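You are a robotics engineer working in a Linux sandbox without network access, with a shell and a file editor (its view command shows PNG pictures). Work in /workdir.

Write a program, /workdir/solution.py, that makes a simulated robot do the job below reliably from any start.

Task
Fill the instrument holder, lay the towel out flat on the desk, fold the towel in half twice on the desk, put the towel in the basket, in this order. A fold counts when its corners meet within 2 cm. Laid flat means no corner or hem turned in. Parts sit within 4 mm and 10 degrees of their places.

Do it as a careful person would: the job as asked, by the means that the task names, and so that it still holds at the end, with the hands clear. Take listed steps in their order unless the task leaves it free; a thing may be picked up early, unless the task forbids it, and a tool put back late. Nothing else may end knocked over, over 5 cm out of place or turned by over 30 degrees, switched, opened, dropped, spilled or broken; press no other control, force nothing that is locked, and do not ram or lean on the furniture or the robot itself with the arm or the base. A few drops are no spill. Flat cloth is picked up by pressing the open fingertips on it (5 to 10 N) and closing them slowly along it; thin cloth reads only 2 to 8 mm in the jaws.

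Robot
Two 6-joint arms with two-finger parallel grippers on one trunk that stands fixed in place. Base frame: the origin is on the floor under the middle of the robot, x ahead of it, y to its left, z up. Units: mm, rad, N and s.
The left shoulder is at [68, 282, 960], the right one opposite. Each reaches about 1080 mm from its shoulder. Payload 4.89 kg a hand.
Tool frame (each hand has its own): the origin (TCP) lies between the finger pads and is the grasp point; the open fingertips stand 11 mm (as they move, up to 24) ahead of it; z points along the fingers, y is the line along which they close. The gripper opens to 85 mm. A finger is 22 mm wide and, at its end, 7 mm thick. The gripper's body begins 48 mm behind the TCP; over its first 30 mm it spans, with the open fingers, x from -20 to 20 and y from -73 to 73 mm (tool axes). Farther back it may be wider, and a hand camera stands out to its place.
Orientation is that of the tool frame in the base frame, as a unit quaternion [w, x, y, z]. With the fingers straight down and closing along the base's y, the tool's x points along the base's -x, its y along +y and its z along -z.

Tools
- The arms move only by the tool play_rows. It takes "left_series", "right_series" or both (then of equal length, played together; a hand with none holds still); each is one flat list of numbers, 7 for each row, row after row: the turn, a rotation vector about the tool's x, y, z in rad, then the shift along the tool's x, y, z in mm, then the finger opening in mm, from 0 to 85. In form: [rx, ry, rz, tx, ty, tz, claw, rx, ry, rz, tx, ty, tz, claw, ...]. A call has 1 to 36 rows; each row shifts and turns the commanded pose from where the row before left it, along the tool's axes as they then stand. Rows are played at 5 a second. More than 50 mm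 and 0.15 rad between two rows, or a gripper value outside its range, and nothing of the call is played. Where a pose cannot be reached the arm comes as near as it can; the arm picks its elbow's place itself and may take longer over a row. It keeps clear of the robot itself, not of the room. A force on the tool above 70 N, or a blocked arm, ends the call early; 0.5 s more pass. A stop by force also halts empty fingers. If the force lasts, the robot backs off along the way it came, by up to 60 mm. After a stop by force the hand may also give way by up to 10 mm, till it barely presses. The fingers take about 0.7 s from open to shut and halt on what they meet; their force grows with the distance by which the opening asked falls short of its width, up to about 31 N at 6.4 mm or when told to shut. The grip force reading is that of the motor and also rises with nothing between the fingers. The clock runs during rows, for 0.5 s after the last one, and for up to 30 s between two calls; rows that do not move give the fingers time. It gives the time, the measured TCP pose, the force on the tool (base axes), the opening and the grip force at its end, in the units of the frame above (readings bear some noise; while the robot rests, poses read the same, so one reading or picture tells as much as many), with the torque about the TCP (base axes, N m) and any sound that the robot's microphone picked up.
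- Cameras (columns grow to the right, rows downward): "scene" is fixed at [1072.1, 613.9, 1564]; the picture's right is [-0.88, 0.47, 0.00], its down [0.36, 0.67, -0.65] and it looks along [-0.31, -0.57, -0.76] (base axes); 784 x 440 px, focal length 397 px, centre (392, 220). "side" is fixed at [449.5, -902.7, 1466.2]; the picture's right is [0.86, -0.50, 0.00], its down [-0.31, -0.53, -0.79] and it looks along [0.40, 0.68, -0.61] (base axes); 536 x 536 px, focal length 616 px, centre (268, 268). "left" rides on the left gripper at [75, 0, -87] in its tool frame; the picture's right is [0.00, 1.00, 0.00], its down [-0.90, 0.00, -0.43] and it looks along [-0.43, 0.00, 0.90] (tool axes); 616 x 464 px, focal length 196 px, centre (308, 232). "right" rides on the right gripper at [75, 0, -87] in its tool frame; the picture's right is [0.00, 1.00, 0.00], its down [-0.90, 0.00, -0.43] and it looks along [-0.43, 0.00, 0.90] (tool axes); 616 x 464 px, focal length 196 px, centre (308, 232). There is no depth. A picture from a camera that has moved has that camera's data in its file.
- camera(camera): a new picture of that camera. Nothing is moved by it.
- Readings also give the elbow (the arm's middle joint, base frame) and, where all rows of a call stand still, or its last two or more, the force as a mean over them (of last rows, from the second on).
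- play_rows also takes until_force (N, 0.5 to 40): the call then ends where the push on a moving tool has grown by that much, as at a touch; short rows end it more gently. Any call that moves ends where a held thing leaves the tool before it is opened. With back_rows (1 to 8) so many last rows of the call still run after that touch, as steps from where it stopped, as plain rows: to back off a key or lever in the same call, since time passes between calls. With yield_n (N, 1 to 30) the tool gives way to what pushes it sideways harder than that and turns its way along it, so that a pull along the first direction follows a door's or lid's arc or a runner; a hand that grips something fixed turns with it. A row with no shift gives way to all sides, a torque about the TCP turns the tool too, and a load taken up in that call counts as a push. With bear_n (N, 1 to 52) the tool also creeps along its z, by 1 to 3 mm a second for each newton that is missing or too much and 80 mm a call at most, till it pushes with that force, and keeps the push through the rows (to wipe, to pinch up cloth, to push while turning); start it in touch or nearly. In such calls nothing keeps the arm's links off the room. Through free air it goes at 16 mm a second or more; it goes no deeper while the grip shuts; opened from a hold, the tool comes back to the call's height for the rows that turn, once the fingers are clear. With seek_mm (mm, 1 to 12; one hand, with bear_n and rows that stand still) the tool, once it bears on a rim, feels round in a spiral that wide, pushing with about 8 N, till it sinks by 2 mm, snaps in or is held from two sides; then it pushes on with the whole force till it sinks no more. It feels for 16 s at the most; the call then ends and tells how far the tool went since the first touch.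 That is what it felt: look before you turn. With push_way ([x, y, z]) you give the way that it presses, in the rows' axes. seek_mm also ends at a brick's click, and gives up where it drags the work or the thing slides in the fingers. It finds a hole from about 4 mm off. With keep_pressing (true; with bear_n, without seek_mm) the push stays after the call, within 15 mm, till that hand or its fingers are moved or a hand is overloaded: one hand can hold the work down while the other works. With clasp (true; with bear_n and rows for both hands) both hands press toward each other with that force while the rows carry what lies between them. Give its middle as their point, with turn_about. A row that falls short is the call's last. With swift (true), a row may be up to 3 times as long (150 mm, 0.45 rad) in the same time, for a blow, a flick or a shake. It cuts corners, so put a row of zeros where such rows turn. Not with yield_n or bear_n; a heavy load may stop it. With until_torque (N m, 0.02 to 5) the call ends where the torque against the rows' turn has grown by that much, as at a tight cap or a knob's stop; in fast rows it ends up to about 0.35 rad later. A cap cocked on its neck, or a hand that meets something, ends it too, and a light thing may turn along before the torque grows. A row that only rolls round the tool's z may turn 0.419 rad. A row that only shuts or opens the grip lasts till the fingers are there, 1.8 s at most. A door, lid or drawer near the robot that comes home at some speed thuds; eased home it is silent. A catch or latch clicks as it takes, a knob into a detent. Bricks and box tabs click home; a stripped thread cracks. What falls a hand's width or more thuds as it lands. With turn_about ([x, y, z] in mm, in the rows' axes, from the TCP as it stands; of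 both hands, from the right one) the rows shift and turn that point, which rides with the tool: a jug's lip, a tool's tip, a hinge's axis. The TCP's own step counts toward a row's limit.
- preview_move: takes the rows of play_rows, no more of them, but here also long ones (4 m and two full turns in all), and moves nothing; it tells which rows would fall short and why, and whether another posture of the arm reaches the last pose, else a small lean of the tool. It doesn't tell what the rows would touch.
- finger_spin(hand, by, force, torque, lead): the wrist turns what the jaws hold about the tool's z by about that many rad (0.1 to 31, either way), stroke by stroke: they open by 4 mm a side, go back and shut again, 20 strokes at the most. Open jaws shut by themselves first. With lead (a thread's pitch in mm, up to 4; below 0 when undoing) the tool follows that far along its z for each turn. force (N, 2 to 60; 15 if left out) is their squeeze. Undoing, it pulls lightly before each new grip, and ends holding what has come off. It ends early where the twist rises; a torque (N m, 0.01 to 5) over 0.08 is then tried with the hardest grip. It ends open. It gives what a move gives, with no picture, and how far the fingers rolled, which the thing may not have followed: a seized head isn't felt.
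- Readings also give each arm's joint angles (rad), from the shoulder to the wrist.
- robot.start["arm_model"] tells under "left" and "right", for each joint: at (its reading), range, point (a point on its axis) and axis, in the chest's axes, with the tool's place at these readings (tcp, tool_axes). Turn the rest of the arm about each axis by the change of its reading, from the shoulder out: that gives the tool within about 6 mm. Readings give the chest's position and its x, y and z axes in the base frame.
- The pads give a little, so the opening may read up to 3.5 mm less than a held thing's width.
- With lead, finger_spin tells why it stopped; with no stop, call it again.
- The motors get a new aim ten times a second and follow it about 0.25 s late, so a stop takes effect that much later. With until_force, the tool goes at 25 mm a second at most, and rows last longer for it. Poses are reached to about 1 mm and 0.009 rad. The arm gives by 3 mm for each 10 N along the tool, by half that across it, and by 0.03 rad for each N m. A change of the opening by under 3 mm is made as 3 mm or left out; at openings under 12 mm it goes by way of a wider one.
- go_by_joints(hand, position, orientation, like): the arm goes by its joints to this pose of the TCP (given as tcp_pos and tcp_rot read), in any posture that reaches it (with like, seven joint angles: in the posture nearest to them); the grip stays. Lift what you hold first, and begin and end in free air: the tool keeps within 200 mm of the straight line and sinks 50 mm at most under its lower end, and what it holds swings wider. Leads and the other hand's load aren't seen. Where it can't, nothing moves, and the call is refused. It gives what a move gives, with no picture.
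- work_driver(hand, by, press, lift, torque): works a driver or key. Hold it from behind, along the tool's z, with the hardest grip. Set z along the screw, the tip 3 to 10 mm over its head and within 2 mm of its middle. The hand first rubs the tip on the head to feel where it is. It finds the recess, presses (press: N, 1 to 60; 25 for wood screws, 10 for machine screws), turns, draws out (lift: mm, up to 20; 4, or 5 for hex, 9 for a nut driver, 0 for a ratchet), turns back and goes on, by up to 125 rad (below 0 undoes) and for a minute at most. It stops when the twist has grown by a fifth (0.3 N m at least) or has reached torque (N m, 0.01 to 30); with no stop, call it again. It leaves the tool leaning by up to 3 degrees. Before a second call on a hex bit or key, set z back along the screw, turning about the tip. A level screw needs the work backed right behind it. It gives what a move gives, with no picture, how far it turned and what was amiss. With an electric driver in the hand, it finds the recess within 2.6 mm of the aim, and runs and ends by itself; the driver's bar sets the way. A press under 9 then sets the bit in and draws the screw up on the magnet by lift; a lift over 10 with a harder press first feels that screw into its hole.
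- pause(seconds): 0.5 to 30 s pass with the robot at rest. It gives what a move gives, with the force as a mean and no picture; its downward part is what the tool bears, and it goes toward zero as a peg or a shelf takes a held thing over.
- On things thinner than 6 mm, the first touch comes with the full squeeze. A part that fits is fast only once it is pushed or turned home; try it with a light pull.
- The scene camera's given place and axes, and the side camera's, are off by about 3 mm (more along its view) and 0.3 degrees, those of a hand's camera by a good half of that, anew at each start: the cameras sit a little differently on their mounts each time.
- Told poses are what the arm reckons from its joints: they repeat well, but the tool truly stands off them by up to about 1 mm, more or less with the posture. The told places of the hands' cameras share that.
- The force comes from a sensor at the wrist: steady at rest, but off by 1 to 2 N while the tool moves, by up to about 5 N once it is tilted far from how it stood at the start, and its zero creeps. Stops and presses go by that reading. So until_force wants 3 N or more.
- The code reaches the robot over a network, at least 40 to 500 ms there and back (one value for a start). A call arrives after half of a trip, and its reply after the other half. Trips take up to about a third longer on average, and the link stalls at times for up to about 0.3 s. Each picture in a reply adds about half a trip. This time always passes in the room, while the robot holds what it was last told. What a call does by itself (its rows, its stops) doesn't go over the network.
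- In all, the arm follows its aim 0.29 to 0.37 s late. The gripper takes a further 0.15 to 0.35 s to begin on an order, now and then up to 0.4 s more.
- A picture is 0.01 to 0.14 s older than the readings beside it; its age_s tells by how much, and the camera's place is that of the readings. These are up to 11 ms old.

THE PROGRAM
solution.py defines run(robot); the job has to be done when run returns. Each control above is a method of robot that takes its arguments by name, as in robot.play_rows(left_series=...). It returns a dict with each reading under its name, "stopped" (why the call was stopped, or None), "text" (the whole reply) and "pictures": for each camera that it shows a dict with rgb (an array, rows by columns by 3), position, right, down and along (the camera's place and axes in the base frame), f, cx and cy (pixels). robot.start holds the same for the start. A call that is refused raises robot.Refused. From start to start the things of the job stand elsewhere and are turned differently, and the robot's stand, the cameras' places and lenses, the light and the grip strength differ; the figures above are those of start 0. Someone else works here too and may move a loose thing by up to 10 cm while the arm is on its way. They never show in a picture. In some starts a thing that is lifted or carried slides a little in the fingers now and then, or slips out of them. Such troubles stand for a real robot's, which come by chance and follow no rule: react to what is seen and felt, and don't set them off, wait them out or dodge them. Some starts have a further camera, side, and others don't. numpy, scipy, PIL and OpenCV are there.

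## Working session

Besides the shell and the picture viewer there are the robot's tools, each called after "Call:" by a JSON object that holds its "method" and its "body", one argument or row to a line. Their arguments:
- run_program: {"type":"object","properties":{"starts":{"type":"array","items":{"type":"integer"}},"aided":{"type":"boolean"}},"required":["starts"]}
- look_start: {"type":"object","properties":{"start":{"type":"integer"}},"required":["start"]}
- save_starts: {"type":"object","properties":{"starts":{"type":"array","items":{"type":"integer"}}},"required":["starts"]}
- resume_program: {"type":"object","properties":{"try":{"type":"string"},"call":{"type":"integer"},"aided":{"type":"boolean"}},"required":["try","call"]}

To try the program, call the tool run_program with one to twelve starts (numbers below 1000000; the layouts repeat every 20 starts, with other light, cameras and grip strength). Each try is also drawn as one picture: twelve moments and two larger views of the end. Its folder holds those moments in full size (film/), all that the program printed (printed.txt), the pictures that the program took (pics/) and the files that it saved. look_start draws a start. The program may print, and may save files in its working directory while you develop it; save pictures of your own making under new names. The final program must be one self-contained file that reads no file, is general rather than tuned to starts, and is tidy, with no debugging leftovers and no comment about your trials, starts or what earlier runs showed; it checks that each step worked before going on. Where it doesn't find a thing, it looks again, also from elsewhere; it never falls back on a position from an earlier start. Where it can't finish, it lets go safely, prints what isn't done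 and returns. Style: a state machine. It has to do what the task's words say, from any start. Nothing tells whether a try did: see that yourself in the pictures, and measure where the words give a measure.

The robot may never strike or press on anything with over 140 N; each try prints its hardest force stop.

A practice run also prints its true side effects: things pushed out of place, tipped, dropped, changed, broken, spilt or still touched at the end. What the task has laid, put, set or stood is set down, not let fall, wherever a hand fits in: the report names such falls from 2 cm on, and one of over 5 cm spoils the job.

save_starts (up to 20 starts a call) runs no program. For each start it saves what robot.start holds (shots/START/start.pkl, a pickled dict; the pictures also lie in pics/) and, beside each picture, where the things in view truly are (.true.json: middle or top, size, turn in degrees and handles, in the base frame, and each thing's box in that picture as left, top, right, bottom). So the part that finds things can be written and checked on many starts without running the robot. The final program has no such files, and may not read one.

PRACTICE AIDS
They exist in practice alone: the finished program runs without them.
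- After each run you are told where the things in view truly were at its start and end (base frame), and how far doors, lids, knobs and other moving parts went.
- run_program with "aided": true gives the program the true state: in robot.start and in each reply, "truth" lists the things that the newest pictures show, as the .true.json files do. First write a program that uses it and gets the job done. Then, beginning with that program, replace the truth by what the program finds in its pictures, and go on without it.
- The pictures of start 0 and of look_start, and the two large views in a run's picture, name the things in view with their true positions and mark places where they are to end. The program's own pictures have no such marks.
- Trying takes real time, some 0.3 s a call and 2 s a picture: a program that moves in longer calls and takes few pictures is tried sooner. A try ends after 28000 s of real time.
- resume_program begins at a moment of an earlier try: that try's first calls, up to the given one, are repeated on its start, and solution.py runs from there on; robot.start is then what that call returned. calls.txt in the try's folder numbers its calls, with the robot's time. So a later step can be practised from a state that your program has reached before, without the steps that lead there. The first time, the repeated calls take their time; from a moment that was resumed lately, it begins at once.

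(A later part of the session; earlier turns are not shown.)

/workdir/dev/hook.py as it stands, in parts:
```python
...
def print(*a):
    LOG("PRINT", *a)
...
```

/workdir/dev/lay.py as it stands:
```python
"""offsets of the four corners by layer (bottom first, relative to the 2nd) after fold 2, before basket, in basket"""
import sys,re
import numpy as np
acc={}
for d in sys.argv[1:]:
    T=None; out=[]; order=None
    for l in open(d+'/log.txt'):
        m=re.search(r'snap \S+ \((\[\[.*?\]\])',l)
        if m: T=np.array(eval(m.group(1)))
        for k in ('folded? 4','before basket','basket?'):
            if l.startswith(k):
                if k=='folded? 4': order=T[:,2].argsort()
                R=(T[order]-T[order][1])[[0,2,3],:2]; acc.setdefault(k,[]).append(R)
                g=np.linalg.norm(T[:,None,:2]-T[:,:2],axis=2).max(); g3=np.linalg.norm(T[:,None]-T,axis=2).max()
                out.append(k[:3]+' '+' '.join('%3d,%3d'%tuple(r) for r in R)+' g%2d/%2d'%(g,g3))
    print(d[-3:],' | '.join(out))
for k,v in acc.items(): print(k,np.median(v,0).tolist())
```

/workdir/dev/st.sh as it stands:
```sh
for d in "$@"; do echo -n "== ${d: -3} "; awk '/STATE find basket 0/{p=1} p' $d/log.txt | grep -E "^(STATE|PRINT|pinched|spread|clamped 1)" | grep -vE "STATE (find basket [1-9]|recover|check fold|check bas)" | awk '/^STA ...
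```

Call:
{"method": "run_program", "body": {
  "starts": [102,109,111,118,113,114,115,117,119,120,121,123],
  "aided": true
}}

```text
start 102: the program ran to its end; ended at 825 s after 369 calls; force stops 0; side effects: none; picture: runs/025_start102/film.png
truly, at the start (base frame, mm): instrument holder middle [890.0, 189.0, 751.0], turned -85.0 degrees; tone block middle [707.0, 405.0, 758.0], turned 105.0 degrees; cowbell middle [736.0, 293.0, 755.0], turned -86.0 degrees; pitch pipe middle [707.0, 209.0, 752.0], turned -89.0 degrees; hand bell middle [672.0, 116.0, 786.0], turned -66.0 degrees; tube shaker middle [643.0, -18.0, 775.0], turned 133.0 degrees; tube shaker middle [640.0, 188.0, 775.0], turned -72.0 degrees; towel middle [822.0, -140.0, 763.0], its own corners [[884.0, -141.0, 743.0], [906.0, -32.0, 747.0], [804.0, -53.0, 747.0], [694.0, -279.0, 747.0]], 24% lying open; desk top [940.0, -100.0, 740.0], turned -90.0 degrees; basket top [790.0, -470.0, 744.0], turned -90.0 degrees
truly, at the end (base frame, mm): instrument holder middle [890.0, 189.0, 751.0], turned -85.0 degrees; tone block middle [948.0, 235.0, 764.0], turned 95.0 degrees; cowbell middle [826.0, 238.0, 761.0], turned -85.0 degrees; pitch pipe middle [836.0, 128.0, 758.0], turned -98.0 degrees; hand bell middle [890.0, 214.0, 792.0], turned -60.0 degrees; tube shaker middle [900.0, 124.0, 781.0], turned 153.0 degrees; tube shaker middle [962.0, 129.0, 781.0], turned -67.0 degrees; towel middle [787.0, -471.0, 757.0], its own corners [[680.0, -400.0, 747.0], [684.0, -404.0, 771.0], [683.0, -397.0, 762.0], [681.0, -395.0, 753.0]], 26% lying open; desk top [940.0, -100.0, 740.0], turned -90.0 degrees; basket top [790.0, -470.0, 744.0], turned -90.0 degrees; basket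 middle [790.0, -470.0, 760.0], turned -90.0 degrees

start 109: the program ran to its end; ended at 665 s after 296 calls; force stops 0; side effects: none; picture: runs/025_start109/film.png
truly, at the start (base frame, mm): instrument holder middle [893.0, 347.0, 751.0], turned -87.0 degrees; tone block middle [674.0, 417.0, 758.0], turned -163.0 degrees; cowbell middle [738.0, 328.0, 755.0], turned -95.0 degrees; pitch pipe middle [656.0, 127.0, 752.0], turned -58.0 degrees; hand bell middle [763.0, 134.0, 786.0], turned -127.0 degrees; tube shaker middle [681.0, -30.0, 775.0], turned -99.0 degrees; tube shaker middle [934.0, 51.0, 775.0], turned 54.0 degrees; towel middle [867.0, -138.0, 764.0], its own corners [[922.0, -160.0, 743.0], [985.0, -66.0, 754.0], [875.0, -47.0, 747.0], [715.0, -222.0, 779.0]], 23% lying open; desk top [940.0, -100.0, 740.0], turned -90.0 degrees; basket top [790.0, -470.0, 744.0], turned -90.0 degrees; basket middle [790.0, -470.0, 760.0], turned -90.0 degrees
truly, at the end (base frame, mm): instrument holder middle [893.0, 347.0, 751.0], turned -87.0 degrees; tone block middle [954.0, 390.0, 764.0], turned -87.0 degrees; cowbell middle [830.0, 398.0, 761.0], turned -87.0 degrees; pitch pipe middle [837.0, 288.0, 758.0], turned -41.0 degrees; hand bell middle [895.0, 374.0, 792.0], turned -109.0 degrees; tube shaker middle [902.0, 281.0, 781.0], turned -67.0 degrees; tube shaker middle [963.0, 284.0, 781.0], turned 72.0 degrees; towel middle [791.0, -468.0, 757.0], its own corners [[682.0, -397.0, 752.0], [683.0, -394.0, 763.0], [687.0, -400.0, 768.0], [680.0, -403.0, 747.0]], 26% lying open; desk top [940.0, -100.0, 740.0], turned -90.0 degrees; basket top [790.0, -470.0, 744.0], turned -90.0 degrees; basket middle [790.0, -470.0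, 760.0], turned -90.0 degrees

start 111: the program ran to its end; ended at 948 s after 403 calls; force stops 0; side effects: none; picture: runs/025_start111/film.png
truly, at the start (base frame, mm): instrument holder middle [940.0, 231.0, 751.0], turned 2.0 degrees; tone block middle [644.0, 315.0, 758.0], turned -86.0 degrees; cowbell middle [713.0, 53.0, 755.0], turned 87.0 degrees; pitch pipe middle [700.0, 161.0, 752.0], turned 95.0 degrees; hand bell middle [906.0, 38.0, 786.0], turned -89.0 degrees; tube shaker middle [716.0, -40.0, 775.0], turned 178.0 degrees; tube shaker middle [717.0, 289.0, 775.0], turned -73.0 degrees; towel middle [789.0, -197.0, 764.0], its own corners [[845.0, -211.0, 743.0], [902.0, -115.0, 754.0], [779.0, -109.0, 753.0], [634.0, -289.0, 744.0]], 22% lying open; desk top [940.0, -100.0, 740.0], turned -90.0 degrees; basket top [790.0, -470.0, 744.0], turned -90.0 degrees; basket middle [790.0, -470.0, 760.0], turned -90.0 degrees
truly, at the end (base frame, mm): instrument holder middle [958.0, 266.0, 751.0], turned 14.0 degrees; tone block middle [903.0, 316.0, 764.0], turned 15.0 degrees; cowbell middle [919.0, 195.0, 761.0], turned 14.0 degrees; pitch pipe middle [1028.0, 223.0, 758.0], turned 109.0 degrees; hand bell middle [932.0, 263.0, 792.0], turned -59.0 degrees; tube shaker middle [1022.0, 286.0, 781.0], turned -121.0 degrees; tube shaker middle [1006.0, 346.0, 781.0], turned -74.0 degrees; towel middle [786.0, -476.0, 758.0], its own corners [[684.0, -405.0, 765.0], [683.0, -401.0, 747.0], [685.0, -399.0, 752.0], [685.0, -396.0, 758.0]], 26% lying open; desk top [940.0, -100.0, 740.0], turned -90.0 degrees; basket top [790.0, -470.0, 744.0], turned -90.0 degrees; basket middle [790.0, -470.0, 760.0], turned -90.0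 degrees

start 118: the program ran to its end; ended at 1267 s after 469 calls; force stops 0; side effects: none; picture: runs/025_start118/film.png
truly, at the start (base frame, mm): instrument holder middle [918.0, 165.0, 751.0], turned 116.0 degrees; tone block middle [630.0, 240.0, 758.0], turned -89.0 degrees; cowbell middle [798.0, 430.0, 755.0], turned 74.0 degrees; pitch pipe middle [733.0, 233.0, 752.0], turned -86.0 degrees; hand bell middle [681.0, -37.0, 786.0], turned -85.0 degrees; tube shaker middle [735.0, 141.0, 775.0], turned 47.0 degrees; tube shaker middle [644.0, 98.0, 775.0], turned 3.0 degrees; towel middle [754.0, -145.0, 763.0], its own corners [[814.0, -148.0, 743.0], [850.0, -42.0, 754.0], [743.0, -59.0, 750.0], [623.0, -267.0, 743.0]], 22% lying open; desk top [940.0, -100.0, 740.0], turned -90.0 degrees; basket top [790.0, -470.0, 744.0], turned -90.0 degrees; basket middle [790.0, -470.0, 760.0], turned -90.0 degrees
truly, at the end (base frame, mm): instrument holder middle [918.0, 165.0, 751.0], turned 116.0 degrees; tone block middle [879.0, 103.0, 764.0], turned -64.0 degrees; cowbell middle [994.0, 141.0, 761.0], turned 115.0 degrees; pitch pipe middle [945.0, 241.0, 758.0], turned -46.0 degrees; hand bell middle [926.0, 141.0, 792.0], turned -58.0 degrees; tube shaker middle [830.0, 196.0, 781.0], turned 58.0 degrees; tube shaker middle [886.0, 222.0, 781.0], turned 14.0 degrees; towel middle [785.0, -476.0, 757.0], its own corners [[682.0, -400.0, 753.0], [682.0, -398.0, 764.0], [681.0, -407.0, 768.0], [681.0, -401.0, 747.0]], 25% lying open; desk top [940.0, -100.0, 740.0], turned -90.0 degrees; basket top [790.0, -470.0, 744.0], turned -90.0 degrees; basket middle [790.0, -470.0, 760.0], turned -90.0 degrees

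start 113: the program ran to its end; ended at 869 s after 370 calls; force stops 0; side effects: none; picture: runs/025_start113/film.png
truly, at the start (base frame, mm): instrument holder middle [935.0, 297.0, 751.0], turned -12.0 degrees; tone block middle [642.0, 363.0, 758.0], turned -99.0 degrees; cowbell middle [892.0, 108.0, 755.0], turned 155.0 degrees; pitch pipe middle [747.0, 280.0, 752.0], turned 66.0 degrees; hand bell middle [741.0, 440.0, 786.0], turned 135.0 degrees; tube shaker middle [693.0, 191.0, 775.0], turned -44.0 degrees; tube shaker middle [706.0, -38.0, 775.0], turned -178.0 degrees; towel middle [766.0, -142.0, 764.0], its own corners [[816.0, -176.0, 743.0], [898.0, -100.0, 744.0], [800.0, -64.0, 755.0], [581.0, -183.0, 747.0]], 22% lying open; desk top [940.0, -100.0, 740.0], turned -90.0 degrees; basket top [790.0, -470.0, 744.0], turned -90.0 degrees; basket middle [790.0, -470.0, 760.0], turned -90.0 degrees
truly, at the end (base frame, mm): instrument holder middle [935.0, 297.0, 751.0], turned -12.0 degrees; tone block middle [908.0, 366.0, 764.0], turned 167.0 degrees; cowbell middle [869.0, 251.0, 761.0], turned -12.0 degrees; pitch pipe middle [977.0, 228.0, 758.0], turned 68.0 degrees; hand bell middle [911.0, 304.0, 792.0], turned 123.0 degrees; tube shaker middle [1012.0, 348.0, 781.0], turned -165.0 degrees; tube shaker middle [1001.0, 286.0, 781.0], turned -115.0 degrees; towel middle [786.0, -469.0, 758.0], its own corners [[680.0, -402.0, 765.0], [678.0, -392.0, 747.0], [684.0, -387.0, 752.0], [683.0, -395.0, 760.0]], 25% lying open; desk top [940.0, -100.0, 740.0], turned -90.0 degrees; basket top [790.0, -470.0, 744.0], turned -90.0 degrees; basket middle [790.0, -470.0, 760.0], turned -90.0 degrees

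start 114: the program ran to its end; ended at 877 s after 343 calls; force stops 0; side effects: none; picture: runs/025_start114/film.png
truly, at the start (base frame, mm): instrument holder middle [940.0, 255.0, 751.0], turned -85.0 degrees; tone block middle [664.0, 294.0, 758.0], turned -86.0 degrees; cowbell middle [805.0, 5.0, 755.0], turned 178.0 degrees; pitch pipe middle [703.0, 30.0, 752.0], turned 142.0 degrees; hand bell middle [773.0, 280.0, 786.0], turned -144.0 degrees; tube shaker middle [743.0, 142.0, 775.0], turned -130.0 degrees; tube shaker middle [660.0, 424.0, 775.0], turned -89.0 degrees; towel middle [789.0, -160.0, 763.0], its own corners [[851.0, -167.0, 743.0], [888.0, -63.0, 752.0], [783.0, -71.0, 747.0], [634.0, -275.0, 747.0]], 24% lying open; desk top [940.0, -100.0, 740.0], turned -90.0 degrees; basket top [790.0, -470.0, 744.0], turned -90.0 degrees; basket middle [790.0, -470.0, 760.0], turned -90.0 degrees
truly, at the end (base frame, mm): instrument holder middle [940.0, 255.0, 751.0], turned -85.0 degrees; tone block middle [997.0, 301.0, 764.0], turned 95.0 degrees; cowbell middle [876.0, 303.0, 761.0], turned -86.0 degrees; pitch pipe middle [887.0, 194.0, 758.0], turned 145.0 degrees; hand bell middle [940.0, 280.0, 792.0], turned 116.0 degrees; tube shaker middle [1011.0, 194.0, 781.0], turned -125.0 degrees; tube shaker middle [950.0, 189.0, 781.0], turned -114.0 degrees; towel middle [788.0, -475.0, 757.0], its own corners [[682.0, -398.0, 752.0], [684.0, -396.0, 760.0], [683.0, -408.0, 766.0], [678.0, -403.0, 747.0]], 26% lying open; desk top [940.0, -100.0, 740.0], turned -90.0 degrees; basket top [790.0, -470.0, 744.0], turned -90.0 degrees; basket middle [790.0, -470.0, 760.0], turned -90.0 degrees

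start 115: the program ran to its end; ended at 727 s after 320 calls; force stops 0; side effects: none; picture: runs/025_start115/film.png
truly, at the start (base frame, mm): instrument holder middle [945.0, 222.0, 751.0], turned -88.0 degrees; tone block middle [733.0, 404.0, 758.0], turned 82.0 degrees; cowbell middle [772.0, 303.0, 755.0], turned -174.0 degrees; pitch pipe middle [782.0, 9.0, 752.0], turned 102.0 degrees; hand bell middle [742.0, 153.0, 786.0], turned -92.0 degrees; tube shaker middle [766.0, 83.0, 775.0], turned -121.0 degrees; tube shaker middle [653.0, 109.0, 775.0], turned 165.0 degrees; towel middle [777.0, -148.0, 764.0], its own corners [[834.0, -150.0, 743.0], [857.0, -42.0, 747.0], [759.0, -57.0, 747.0], [650.0, -288.0, 752.0]], 23% lying open; desk top [940.0, -100.0, 740.0], turned -90.0 degrees; basket top [790.0, -470.0, 744.0], turned -90.0 degrees; basket middle [790.0, -470.0, 760.0], turned -90.0 degrees
truly, at the end (base frame, mm): instrument holder middle [945.0, 222.0, 751.0], turned -88.0 degrees; tone block middle [1004.0, 265.0, 764.0], turned 92.0 degrees; cowbell middle [883.0, 275.0, 761.0], turned -88.0 degrees; pitch pipe middle [889.0, 164.0, 758.0], turned 121.0 degrees; hand bell middle [947.0, 249.0, 792.0], turned -75.0 degrees; tube shaker middle [952.0, 157.0, 781.0], turned -19.0 degrees; tube shaker middle [1013.0, 159.0, 781.0], turned 166.0 degrees; towel middle [787.0, -471.0, 757.0], its own corners [[679.0, -404.0, 747.0], [685.0, -399.0, 768.0], [684.0, -396.0, 759.0], [681.0, -399.0, 754.0]], 26% lying open; desk top [940.0, -100.0, 740.0], turned -90.0 degrees; basket top [790.0, -470.0, 744.0], turned -90.0 degrees; basket middle [790.0, -470.0, 760.0], turned -90.0 degrees

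start 117: the program ran to its end; ended at 886 s after 387 calls; force stops 0; side effects: none; picture: runs/025_start117/film.png
truly, at the start (base frame, mm): instrument holder middle [934.0, 212.0, 751.0], turned -95.0 degrees; tone block middle [684.0, 358.0, 758.0], turned -89.0 degrees; cowbell middle [765.0, 310.0, 755.0], turned -82.0 degrees; pitch pipe middle [724.0, 196.0, 752.0], turned -172.0 degrees; hand bell middle [770.0, 104.0, 786.0], turned -29.0 degrees; tube shaker middle [666.0, -24.0, 775.0], turned -15.0 degrees; tube shaker middle [876.0, 468.0, 775.0], turned 59.0 degrees; towel middle [765.0, -145.0, 764.0], its own corners [[827.0, -146.0, 743.0], [850.0, -37.0, 749.0], [748.0, -56.0, 747.0], [629.0, -277.0, 746.0]], 24% lying open; desk top [940.0, -100.0, 740.0], turned -90.0 degrees; basket top [790.0, -470.0, 744.0], turned -90.0 degrees; basket middle [790.0, -470.0, 760.0], turned -90.0 degrees
truly, at the end (base frame, mm): instrument holder middle [934.0, 212.0, 751.0], turned -95.0 degrees; tone block middle [997.0, 246.0, 764.0], turned -95.0 degrees; cowbell middle [879.0, 272.0, 761.0], turned -95.0 degrees; pitch pipe middle [870.0, 162.0, 758.0], turned -161.0 degrees; hand bell middle [939.0, 237.0, 792.0], turned -24.0 degrees; tube shaker middle [932.0, 146.0, 781.0], turned 10.0 degrees; tube shaker middle [995.0, 141.0, 781.0], turned 39.0 degrees; towel middle [786.0, -470.0, 756.0], its own corners [[683.0, -403.0, 765.0], [677.0, -397.0, 748.0], [682.0, -393.0, 752.0], [684.0, -396.0, 760.0]], 26% lying open; desk top [940.0, -100.0, 740.0], turned -90.0 degrees; basket top [790.0, -470.0, 744.0], turned -90.0 degrees; basket middle [790.0, -470.0, 760.0], turned -90.0 degrees

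start 119: the program ran to its end; ended at 833 s after 362 calls; force stops 0; side effects: none; picture: runs/025_start119/film.png
truly, at the start (base frame, mm): instrument holder middle [876.0, 218.0, 751.0], turned 87.0 degrees; tone block middle [701.0, 352.0, 758.0], turned 69.0 degrees; cowbell middle [729.0, -16.0, 755.0], turned 8.0 degrees; pitch pipe middle [676.0, 214.0, 752.0], turned -144.0 degrees; hand bell middle [710.0, 64.0, 786.0], turned 49.0 degrees; tube shaker middle [885.0, 440.0, 775.0], turned 63.0 degrees; tube shaker middle [896.0, 15.0, 775.0], turned 68.0 degrees; towel middle [831.0, -136.0, 763.0], its own corners [[889.0, -140.0, 743.0], [921.0, -31.0, 755.0], [811.0, -44.0, 746.0], [702.0, -276.0, 751.0]], 24% lying open; desk top [940.0, -100.0, 740.0], turned -90.0 degrees; basket top [790.0, -470.0, 744.0], turned -90.0 degrees; basket middle [790.0, -470.0, 760.0], turned -90.0 degrees
truly, at the end (base frame, mm): instrument holder middle [876.0, 218.0, 751.0], turned 87.0 degrees; tone block middle [812.0, 182.0, 764.0], turned -93.0 degrees; cowbell middle [931.0, 161.0, 761.0], turned 87.0 degrees; pitch pipe middle [936.0, 272.0, 758.0], turned -147.0 degrees; hand bell middle [871.0, 195.0, 792.0], turned 61.0 degrees; tube shaker middle [875.0, 285.0, 781.0], turned 45.0 degrees; tube shaker middle [813.0, 287.0, 781.0], turned 80.0 degrees; towel middle [793.0, -472.0, 757.0], its own corners [[681.0, -400.0, 750.0], [695.0, -402.0, 777.0], [692.0, -398.0, 765.0], [688.0, -396.0, 757.0]], 26% lying open; desk top [940.0, -100.0, 740.0], turned -90.0 degrees; basket top [790.0, -470.0, 744.0], turned -90.0 degrees; basket middle [790.0, -470.0, 760.0], turned -90.0 degrees

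start 120: the program ran to its end; ended at 844 s after 363 calls; force stops 0; side effects: none; picture: runs/025_start120/film.png
truly, at the start (base frame, mm): instrument holder middle [930.0, 225.0, 751.0], turned 172.0 degrees; tone block middle [628.0, 214.0, 758.0], turned -99.0 degrees; cowbell middle [707.0, 308.0, 755.0], turned -95.0 degrees; pitch pipe middle [725.0, 195.0, 752.0], turned 58.0 degrees; hand bell middle [730.0, 91.0, 786.0], turned 91.0 degrees; tube shaker middle [863.0, 63.0, 775.0], turned 53.0 degrees; tube shaker middle [701.0, -33.0, 775.0], turned -143.0 degrees; towel middle [820.0, -117.0, 762.0], its own corners [[878.0, -129.0, 743.0], [927.0, -27.0, 747.0], [822.0, -31.0, 746.0], [679.0, -220.0, 743.0]], 23% lying open; desk top [940.0, -100.0, 740.0], turned -90.0 degrees; basket top [790.0, -470.0, 744.0], turned -90.0 degrees; basket middle [790.0, -470.0, 760.0], turned -90.0 degrees
truly, at the end (base frame, mm): instrument holder middle [932.0, 225.0, 751.0], turned 172.0 degrees; tone block middle [962.0, 158.0, 764.0], turned 171.0 degrees; cowbell middle [993.0, 276.0, 761.0], turned 172.0 degrees; pitch pipe middle [884.0, 291.0, 758.0], turned 79.0 degrees; hand bell middle [957.0, 218.0, 792.0], turned -158.0 degrees; tube shaker middle [858.0, 170.0, 781.0], turned 59.0 degrees; tube shaker middle [866.0, 231.0, 781.0], turned -65.0 degrees; towel middle [785.0, -473.0, 756.0], its own corners [[677.0, -395.0, 751.0], [686.0, -400.0, 761.0], [687.0, -403.0, 767.0], [674.0, -402.0, 747.0]], 27% lying open; desk top [940.0, -100.0, 740.0], turned -90.0 degrees; basket top [790.0, -470.0, 744.0], turned -90.0 degrees; basket middle [790.0, -470.0, 760.0], turned -90.0 degrees

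start 121: the program ran to its end; ended at 900 s after 401 calls; force stops 0; side effects: none; picture: runs/025_start121/film.png
truly, at the start (base frame, mm): instrument holder middle [903.0, 259.0, 751.0], turned -82.0 degrees; tone block middle [662.0, 372.0, 758.0], turned -89.0 degrees; cowbell middle [740.0, 400.0, 755.0], turned 86.0 degrees; pitch pipe middle [710.0, 158.0, 752.0], turned -119.0 degrees; hand bell middle [786.0, -9.0, 786.0], turned 29.0 degrees; tube shaker middle [749.0, 314.0, 775.0], turned 97.0 degrees; tube shaker middle [624.0, 52.0, 775.0], turned -138.0 degrees; towel middle [778.0, -102.0, 763.0], its own corners [[838.0, -114.0, 743.0], [882.0, -15.0, 754.0], [761.0, -6.0, 762.0], [628.0, -220.0, 751.0]], 23% lying open; desk top [940.0, -100.0, 740.0], turned -90.0 degrees; basket top [790.0, -470.0, 744.0], turned -90.0 degrees
truly, at the end (base frame, mm): instrument holder middle [903.0, 260.0, 751.0], turned -83.0 degrees; tone block middle [960.0, 308.0, 764.0], turned 98.0 degrees; cowbell middle [839.0, 307.0, 761.0], turned -83.0 degrees; pitch pipe middle [852.0, 197.0, 758.0], turned -111.0 degrees; hand bell middle [902.0, 286.0, 792.0], turned 37.0 degrees; tube shaker middle [977.0, 203.0, 781.0], turned 90.0 degrees; tube shaker middle [916.0, 195.0, 781.0], turned -130.0 degrees; towel middle [788.0, -475.0, 759.0], its own corners [[689.0, -400.0, 761.0], [688.0, -399.0, 755.0], [679.0, -406.0, 747.0], [689.0, -401.0, 769.0]], 25% lying open; desk top [940.0, -100.0, 740.0], turned -90.0 degrees; basket top [790.0, -470.0, 744.0], turned -90.0 degrees; basket middle [790.0, -470.0, 760.0], turned -90.0 degrees

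start 123: the program ran to its end; ended at 725 s after 310 calls; force stops 0; side effects: none; picture: runs/025_start123/film.png
truly, at the start (base frame, mm): instrument holder middle [925.0, 287.0, 751.0], turned -86.0 degrees; tone block middle [659.0, 267.0, 758.0], turned -108.0 degrees; cowbell middle [753.0, 386.0, 755.0], turned 134.0 degrees; pitch pipe middle [862.0, 100.0, 752.0], turned 142.0 degrees; hand bell middle [643.0, -83.0, 786.0], turned 28.0 degrees; tube shaker middle [661.0, 166.0, 775.0], turned 170.0 degrees; tube shaker middle [649.0, 77.0, 775.0], turned -165.0 degrees; towel middle [803.0, -158.0, 762.0], its own corners [[861.0, -176.0, 743.0], [916.0, -77.0, 749.0], [807.0, -72.0, 748.0], [652.0, -269.0, 755.0]], 23% lying open; desk top [940.0, -100.0, 740.0], turned -90.0 degrees; basket top [790.0, -470.0, 744.0], turned -90.0 degrees; basket middle [790.0, -470.0, 760.0], turned -90.0 degrees
truly, at the end (base frame, mm): instrument holder middle [925.0, 287.0, 751.0], turned -86.0 degrees; tone block middle [984.0, 331.0, 764.0], turned -86.0 degrees; cowbell middle [862.0, 337.0, 761.0], turned -87.0 degrees; pitch pipe middle [870.0, 228.0, 758.0], turned 145.0 degrees; hand bell middle [926.0, 312.0, 792.0], turned 62.0 degrees; tube shaker middle [996.0, 226.0, 781.0], turned 173.0 degrees; tube shaker middle [933.0, 221.0, 781.0], turned -162.0 degrees; towel middle [791.0, -471.0, 758.0], its own corners [[689.0, -399.0, 767.0], [673.0, -403.0, 750.0], [686.0, -396.0, 752.0], [691.0, -394.0, 761.0]], 26% lying open; desk top [940.0, -100.0, 740.0], turned -90.0 degrees; basket top [790.0, -470.0, 744.0], turned -90.0 degrees; basket middle [790.0, -470.0, 760.0], turned -90.0 degrees
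```

```bash
cd /workdir; grep -E '^(STATE|PRINT|plan|holder|insert|in hand|proud)' runs/025_start111/log.txt | awk '/STATE pick part 5/{p=1} /STATE find basket 0/{p=0} p' | cut -c1-150; bash dev/st.sh runs/025_* | sed 's/; 1@.*//'; python3 dev/lay.py runs/025_*
```

```text
STATE pick part 5 223.2
plan tube shaker 10.61 lean 8.59 36 60
STATE place part 5 235.8
in hand tube shaker [0.1 0.  0.4] 0.94 foot [ 0.3 -0.   0. ] err [-0.9  0.3 -0.   0.   1. ] [-1.   0.3 -0.1  0.   1. ]
holder [939.8 232.6 739.6] 2.26 0.98
insert tube shaker (0, 0) 0.01 [-0.8 -0.1  2.5]
STATE pick part 6 250.5
plan tube shaker 8.89 lean 17.19 36 60
STATE place part 6 263.6
in hand tube shaker [-1.8 -0.  -0. ] 0.28 foot [-0.6  0.  -1.7] err [-14.   25.    6.4   0.   59. ] [-13.9  25.    8.1   0.   59. ]
holder [957.3 266.6 739.6] 14.25 0.88
in hand tube shaker [-1.  -0.   0.2] 0.21 foot [-0.2 -0.  -1. ] err [-18.9  21.3   5.4   0.   59. ] [-18.9  21.3   6.4   0.   59. ]
holder [957.5 266.8 739.6] 14.31 0.69
insert tube shaker (0, 0) 7.48 [-0.4  0.   0.2]
proud 5 -5.89 room 25.0
PRINT place part: the tube shaker rests on the rim of its pocket
STATE put part aside 1 289.7
STATE set part down 1 289.7
STATE check holder 1 292.6
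holder [956.6 266.  739.6] 14.27 0.82
holder [956.9 266.7 739.6] 14.29 0.8
proud 0 1.7 room 25.0
proud 1 2.1 room 23.59
proud 2 1.13 room 14.16
proud 3 1.0 room 25.0
proud 4 1.06 room 24.92
proud 5 -6.12 room 24.47
STATE pick part 7 351.7
plan tube shaker -24.98 lean 89.06 36 56
STATE put part aside 2 369.0
STATE set part down 2 376.6
STATE check holder 2 382.6
holder [956.8 267.3 739.6] 14.26 0.98
holder [956.8 267.  739.6] 14.27 0.96
STATE pick part 8 401.9
plan tube shaker 3.52 lean 34.38 36 60
STATE place part 7 425.1
in hand tube shaker [0.2 0.  0. ] 0.45 foot [ 0.2 -0.   0.2] err [ -0.3   0.8   1.    0.  179. ] [ -0.3   0.8   0.8   0.  179. ]
holder [957.8 266.7 739.6] 14.33 0.6
insert tube shaker (0, 0) 1.31 [-0.6  1.3  1. ]
STATE pick part 9 443.2
STATE check holder 3 443.2
holder [956.5 267.2 739.6] 14.3 0.87
holder [956.6 266.8 739.6] 14.3 0.89
proud 0 1.8 room 25.0
proud 1 2.1 room 23.59
proud 2 1.03 room 14.16
proud 3 1.0 room 25.0
proud 4 1.36 room 24.92
STATE review 0 496.1
== 102 ; basket@270; corner@280 r4.0; tail@299 l4.0; diagonal@331 g539; neighbour@355 r4.3; flat@375 g247; ck@397 !the towel does not lie flat; corner@416 r3.6; tail@435 l4.0; diagonal@466 g537; neighbour@490 r3.6; flat@504 g252; ck@527; over@545 [2.3,2.3] g260; ck@592; fold@610 [2.3,2.3]; fold@651; put@716; ck@800
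== 109 ; basket@263; corner@274 r8.4; tail@287 l3.8; diagonal@319 g539; neighbour@345 r4.5; flat@360 g243; ck@383; over@386 [2.8,2.4] g262; ck@435; fold@453 [2.8,2.4]; fold@496; put@564; ck@640
== 111 ; basket@496; corner@506 r7.6; tail@522 l4.3; diagonal@558 g537; neighbour@585 r4.3; flat@603 g255; ck@628; over@631 [2.9,2.9] g261; ck@693; fold@713 [2.9,2.9]; fold@759; put@844; ck@922
== 113 ; basket@359; corner@368 r7.2; tail@387 l8.3; diagonal@420 g422; tail@431 l8.3; diagonal@470 g464; tail@482 l4.5; diagonal@522 g533; neighbour@549 r4.5; flat@564 g245; ck@588; over@591 [2.9,2.9] g260; ck@639; fold@658 [2.9,2.9]; fold@702; put@770; ck@844
== 114 ; basket@411; corner@423 r3.9; tail@439 l8.6; diagonal@474 g537; neighbour@501 r4.3; flat@517 g257; ck@543; over@547 [2.7,2.7] g263; ck@601; fold@637 [2.7,2.7]; fold@686; put@764; ck@849
== 115 ; basket@374; corner@384 r4.3; tail@400 l4.0; diagonal@432 g538; neighbour@457 r4.3; flat@472 g259; ck@496; fold@499 [2.9,2.9]; fold@544; put@625; ck@702
== 117 ; basket@279; corner@288 r8.8; tail@301 l7.7; diagonal@337 g464; tail@347 l6.6; diagonal@385 g496; tail@397 r4.5; diagonal@438 g509; neighbour@462; hands@471 r3.8; tail@501 l4.9; diagonal@540 g534; neighbour@566 r5.9; flat@585 g250; ck@607; over@611 [2.8,2.8] g261; ck@658; fold@676 [2.8,2.8]; fold@727; put@790; ck@861
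== 118 ; basket@233; corner@244 r4.0; tail@257 l5.2; diagonal@292 g491; tail@304 r4.0; diagonal@347 g501; neighbour@373; hands@382 r6.7; tail@413 l5.2; diagonal@453 g463; tail@464 r10.5; diagonal@502 g444; tail@514 r4.4; diagonal@553 g452; tail@564 l5.2; diagonal@605 g454; tail@616 r6.1; diagonal@659 g472; tail@670 l6.3; diagonal@714 g477; tail@726 r6.1; diagonal@765 g477; tail@777 l7.1; diagonal@816 g466; tail@828 r6.1; diagonal@871 g471; tail@883 l4.0; diagonal@922 g491; tail@934 r4.0; diagonal@979 g537; neighbour@1004 r4.0; flat@1020 g260; ck@1044; fold@1079 [2.3,2.3]; fold@1123; put@1192
== 119 ; basket@292; corner@302 r4.5; tail@321 l3.5; diagonal@358 g536; neighbour@381 r6.6; flat@396 g237; ck@418 !the towel does not lie flat; corner@438 r3.8; tail@452 l4.5; diagonal@484 g537; neighbour@508 r3.8; flat@523 g260; ck@546; over@549 [2.4,2.8] g260; ck@608; fold@626 [2.8,2.8]; fold@669; put@734; ck@808
== 120 ; basket@407; corner@417 r2.8; tail@432 l4.0; diagonal@466 g538; neighbour@495 r5.9; flat@511 g247; ck@534; over@538 [2.5,2.5] g261; ck@588; fold@607 [2.5,2.5]; fold@652; put@723; ck@818
== 121 ; basket@332; corner@343 r4.7; tail@357 l4.3; diagonal@388 g419; tail@401 r6.2; diagonal@446 g525; neighbour@471; hands@480 r4.7; tail@509 l4.3; diagonal@547 g538; neighbour@570 r4.3; flat@585 g247; ck@606; over@610 [2.7,2.7] g258; ck@671; fold@689 [2.3,2.3]; fold@741; put@805; ck@876
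== 123 ; basket@233; corner@244 r8.4; tail@258 l4.4; diagonal@293 g514; tail@306 r4.0; diagonal@349 g539; neighbour@375 r4.0; flat@390 g244; ck@414; over@418 [2.7,2.7] g257; ck@467; fold@486 [2.3,2.7]; fold@542; put@624; ck@700
102 fol  -4, -1  -1,  2  -3,  0 g 4/22 | bef   1, -5  -2, -3  -1, -8 g 8/23 | bas  -1, -5   2, -2   3, -9 g 9/24
109 fol  -7,  2   4,  1   0, -1 g11/21 | bef  -2, -5  -1,  4   2, -1 g 9/20 | bas  -2, -6   1,  3   5, -3 g 9/22
111 fol  -5,  2   4,  1  -2,  3 g 9/16 | bef  -1, -4   0,  3  -3, -5 g 8/17 | bas  -2, -2   0,  3  -1, -6 g 9/18
113 fol  -4,  3  -6,  2  -7,  4 g 8/17 | bef  -4, -5  -3, -8  -8,-14 g16/20 | bas  -6, -5  -1, -8  -4,-15 g15/20
114 fol  -4,  1   3,  1  -5,  1 g 8/18 | bef  -1, -4  -1,  2  -2, -9 g11/19 | bas  -4, -5   2,  2   1,-10 g12/20
115 fol  -8,  1   4, -1   2, -1 g12/22 | bef  -1, -8   0,  3  -2, -1 g11/24 | bas  -2, -5   3,  3   4,  0 g 9/22
117 fol  -4,  3  -4,  2  -6,  4 g 7/17 | bef  -3, -2  -3, -4  -5, -9 g10/17 | bas  -5, -4   2, -3   1,-10 g10/19
118 fol  -4, -2   3,  0  -4,  1 g 7/20 | bef   1, -4  -1,  2  -3, -8 g10/19
119 fol  -6,  4  -3,  1  -5, -1 g 7/23 | bef  -5, -6  -2, -4  -1, -8 g 8/22 | bas  -7, -4   4, -2   7, -6 g14/30
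120 fol  -9,  4  -6, -1  -7, -2 g 9/21 | bef  -4, -7   1, -6   1, -9 g 9/21 | bas  -3, -7   9, -5  10, -8 g13/23
121 fol  -6,  5   1,  1   1,  2 g 8/21 | bef  -5, -5  -1,  0  -3, -2 g 7/20 | bas  -9, -7   1, -1   1, -2 g11/24
123 fol  -4,  4   3, -1   0,  1 g 8/18 | bef  -5, -3   1,  2  -2, -4 g 7/18 | bas -13, -7   5,  2   3, -3 g20/23
folded? 4 [[-4.5, 2.5], [2.0, 1.0], [-3.5, 1.0]]
before basket [[-2.5, -5.0], [-1.0, 1.0], [-2.0, -8.0]]
basket? [[-4.0, -5.0], [2.0, -1.0], [3.0, -6.0]]
```

```bash
cd /workdir; python3 - <<'EOF'
import glob,re,numpy as np
for d in sorted(glob.glob('runs/025*')):
    o=[]
    for l in open(d+'/log.txt'):
        m=re.search(r'snap \S+ \((\[\[.*?\]\])',l)
        if m: T=np.array(eval(m.group(1)))
        if l.startswith(('unpatted','folded? 4','basket?')): o.append('%s h%d z%d 3d%d'%(l[:3],np.linalg.norm(T[:,None,:2]-T[:,:2],axis=2).max(),np.ptp(T[:,2]),np.linalg.norm(T[:,None]-T,axis=2).max()))
        if l.startswith('patted'): o.append('@'+l.split()[1])
        if l.startswith('right camera'): o.append('cam'+l.split()[-1])
    print(d[-3:],' | '.join(o))
EOF
for s in 113 114 115 117 119; do echo -n "$s: "; grep -E '^(STATE|PRINT|plan)' runs/025_start$s/log.txt | awk '/STATE find basket 0/{exit} /^STATE/{printf "%s ", $2} /^PRINT/{printf "!%s ", substr($0,7,50)} /^plan/{printf "(%s %s) ", $(NF-5), $(NF-4)}'; echo; done
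```

```text
102 cam-1.3 | cam-0.01 | unp h4 z23 3d23 | @16.4 | fol h4 z22 3d22 | unp h8 z24 3d24 | @17.8 | bas h9 z24 3d24
109 cam3.56 | unp h10 z20 3d21 | @15.3 | fol h11 z20 3d21 | unp h9 z20 3d21 | @15.3 | bas h9 z21 3d22
111 cam-0.18 | unp h9 z17 3d17 | @16.9 | fol h9 z16 3d16 | unp h8 z18 3d18 | @17.0 | bas h9 z18 3d18
113 cam-3.39 | unp h8 z17 3d17 | @15.8 | fol h8 z17 3d17 | unp h15 z18 3d21 | @17.0 | bas h15 z18 3d20
114 cam-2.74 | unp h8 z18 3d18 | @16.7 | fol h8 z18 3d18 | unp h12 z19 3d20 | @16.6 | bas h12 z19 3d20
115 cam-2.8 | unp h12 z20 3d22 | @14.6 | fol h12 z20 3d22 | unp h10 z21 3d22 | @17.7 | bas h9 z21 3d22
117 cam0.46 | unp h5 z17 3d17 | @16.2 | fol h7 z17 3d17 | unp h10 z18 3d19 | @15.1 | bas h10 z17 3d19
118 cam-2.97 | unp h6 z21 3d21 | @15.9 | fol h7 z20 3d20 | unp h9 z21 3d21 | @17.0
119 cam1.81 | cam0.04 | unp h8 z23 3d23 | @15.8 | fol h7 z23 3d23 | unp h14 z24 3d27 | @19.2 | bas h14 z27 3d30
120 cam1.13 | unp h9 z22 3d22 | @16.6 | fol h9 z21 3d21 | unp h14 z20 3d24 | @17.5 | bas h13 z20 3d23
121 cam1.99 | unp h8 z20 3d21 | @16.8 | fol h8 z20 3d21 | unp h11 z22 3d24 | @17.3 | bas h11 z22 3d24
123 cam-1.44 | unp h8 z18 3d18 | @16.1 | fol h8 z18 3d18 | unp h19 z17 3d23 | @17.0 | bas h20 z17 3d23
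113: survey pick (block 11.36) place pick (cowbell 11.13) place pick (pipe 10.74) place pick (bell 11.98) place pick (shaker 8.92) place set check pick (shaker 89.29) put set check pick (shaker 6.3) place pick (shaker 9.3) place pick check review 
114: survey pick (block 3.41) place pick (cowbell 11.38) place pick (pipe 11.95) place pick (bell 11.95) place set check pick (bell 89.95) put set check pick (bell -0.16) place pick (shaker 9.56) place pick (shaker 10.77) place pick check review 
115: survey pick (block -0.89) place pick (cowbell 11.25) place pick (pipe 11.92) place pick (bell 11.96) place pick (shaker 8.73) place set check pick (shaker 89.94) put set check pick (shaker 8.64) place pick (shaker 5.03) place pick check review 
117: survey pick (block -1.39) place pick (cowbell 11.95) place pick (pipe 11.94) place pick (bell 11.98) place !place part: forced aside put set check pick (bell 11.96) place pick (shaker 9.57) place pick (shaker 10.9) place pick check review 
119: survey pick (block 11.26) place pick (cowbell 11.49) place !place part: forced aside put set check pick (cowbell 11.86) place pick (pipe 11.94) place pick (bell 11.97) place pick (shaker 10.77) place pick (shaker 11.96) place pick check review 
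```

```bash
cd /workdir; wc -l src/*.py; cat src/00_head.py src/40_robot.py
```

```text
    22 src/00_head.py
   212 src/10_geometry.py
   148 src/20_view.py
   351 src/30_rigid.py
   109 src/35_cloth.py
   116 src/40_robot.py
   118 src/45_desk.py
   267 src/50_holder.py
   197 src/60_towel.py
   303 src/65_towel_states.py
    67 src/90_main.py
  1910 total
"""Fill the instrument holder, spread the towel, fold it twice and put it in the basket.

The job is a state machine (class Job, at the end).  Every state looks first, acts, and
checks the outcome by camera, jaw width or force before it names the next state.
Units are mm, rad and N; a pose is a 4 x 4 matrix in the base frame.
"""
import itertools

import cv2
import numpy as np
from scipy import ndimage
from scipy.spatial import ConvexHull
from scipy.spatial.transform import Rotation

SIDE = {"left": 1, "right": -1}
OTHER = {"left": "right", "right": "left"}
UP = np.array([0.0, 0.0, 1.0])
OPEN = 85.0


class Setback(Exception):
    """A step did not work; the state machine lets go, looks again and retries."""
# ------------------------------------------------------------------------- the controls

class Rig:
    """The robot's controls, in terms of poses in the base frame."""

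    def __init__(self, robot):
        self.robot, self.reading = robot, robot.start
        self.arms = {hand: Arm(robot.start, hand) for hand in SIDE}
        self.claw = {hand: OPEN for hand in SIDE}        # the opening that the next rows ask for
        self.mount = {hand: np.eye(4) for hand in SIDE}  # how each camera sits off its told pose
        self.eye = {}
        self.space = Space([])                           # the things that moves must keep off

    def tool(self, hand):
        w, x, y, z = self.reading[hand + "_tcp_rot"]
        return pose(self.reading[hand + "_tcp_pos"], Rotation.from_quat([x, y, z, w]).as_matrix())

    def where(self, hand):
        return self.tool(hand)[:3, 3]

    def width(self, hand):
        return self.reading[hand + "_grip_width"]

    def holds(self, hand):
        return self.claw[hand] == 0 and self.width(hand) > 1.8

    def force(self, hand):  #DBG
        return np.array(self.reading.get(hand + "_mean force", self.reading[hand + "_force"]))  #DBG

    def room(self, hand, goals):
        """The least distance of the hand and its wrist, at these poses, from the things to keep off."""
        points, arm = hand_points(self.claw[hand]), self.arms[hand]
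        return min(self.space.room(np.vstack([apply(goal, points) for goal in goals])),
                   self.space.room(np.vstack([arm.wrist_joints(goal)[0] for goal in goals]), 85) - 60)

    def play(self, paths, **options):
        """Play equally long lists of (pose, opening); returns why they stopped early, if they did."""
        for first in range(0, len(next(iter(paths.values()))), 36):
            series = {}
            for hand, path in paths.items():
                last, rows = self.tool(hand), []
                for goal, opening in path[first:first + 36]:
                    step = inverse(last) @ goal
                    rows += [*rotvec(step), *step[:3, 3], opening]
                    last, self.claw[hand] = goal, opening
                series[hand + "_series"] = [float(value) for value in rows]
            self.reading = self.robot.play_rows(**series, **options)
            if self.reading["stopped"]:
                return self.reading["stopped"]
        return None

    def leg(self, start, goal, step, swing):
        """Poses, row by row, on straight lines; where the reach runs out the fingers swing outward."""
        rows = 1
        for _ in range(8):
            paths = {hand: [self.arms[hand].leaned(blend(start[hand], goal[hand], (row + 1) / rows), 3)
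                            for row in range(rows)] for hand in start}
            steps = [inverse(a) @ b for hand, path in paths.items() for a, b in zip([start[hand]] + path, path)]
            size = max(max(np.linalg.norm(one[:3, 3]) / step, np.linalg.norm(rotvec(one)) / swing)
                       for one in steps)
            if size <= 1:
                return paths
            rows = int(rows * size) + 1
            if rows > 150:
                break
        raise Setback("a place is out of reach")

    def move(self, *stations, step=45.0, swing=0.14, still=0, **options):
        """Go through stations, each of which gives a pose for one or both hands."""
        last = {hand: self.tool(hand) for station in stations for hand in station}
        paths = {hand: [] for hand in last}
        for station in stations:
            for hand, poses in self.leg(last, {**last, **station}, step, swing).items():
                paths[hand] += [(goal, self.claw[hand]) for goal in poses]
                last[hand] = poses[-1]
        for hand, path in paths.items():
            if self.room(hand, [goal for goal, _ in path]) < min(self.room(hand, [self.tool(hand)]), 0) - 8:
                raise Setback("the way of the %s hand is not free" % hand)
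        stopped = self.play({hand: path + path[-1:] * still for hand, path in paths.items()}, **options)
        if stopped and ("until_force" not in options or "left the tool" in stopped):
            raise Setback("a move ended early: " + stopped)
        return stopped

    def route(self, hand, goal, height):
        """Up, over and down to the goal; the wrist turns the way that stays within its range."""
        a, b = (at_height(end, max(height, end[2, 3])) for end in (self.tool(hand), goal))
        middle = blend(a, b, 0.5)
        rolls = [self.arms[hand].posture(station)[1] for station in (a, middle, b)]
        if abs(wrap(rolls[1] - (rolls[0] + rolls[2]) / 2)) > np.pi / 2:
            middle = pose(middle[:3, 3], turn(UP * np.pi) @ middle[:3, :3])
        return [a, middle, b, goal]

    def travel(self, goals, height, still=1):
        routes = [self.route(hand, goal, height) for hand, goal in goals.items()]
        self.move(*(dict(zip(goals, poses)) for poses in zip(*routes)), still=still)

    def go(self, hand, *poses, **options):
        return self.move(*({hand: goal} for goal in poses), **options)

    def jaws(self, hands, opening, rows=1, still=0, **options):
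        """Work the fingers of these hands, over so many rows, while the arms stand."""
        paths = {}
        for hand in hands:
            openings = np.r_[np.linspace(self.width(hand), opening, rows + 1)[1:], [opening] * still]
            paths[hand] = [(self.tool(hand), value) for value in openings.clip(0, OPEN)]
        return self.play(paths, **options)

    def rest(self, seconds=0.5):
        self.reading = self.robot.pause(seconds=seconds)

    def look(self, hand):
        """A picture from this hand's camera, placed by the tool's told pose."""
        picture, tool = dict(self.robot.camera(camera=hand)["pictures"][hand]), self.tool(hand)
        eye = self.eye.setdefault(hand, apply(inverse(tool), picture["position"]))
        picture["position"] = apply(tool, eye)
        return View(picture, self.mount[hand], tool, self.width(hand))
```

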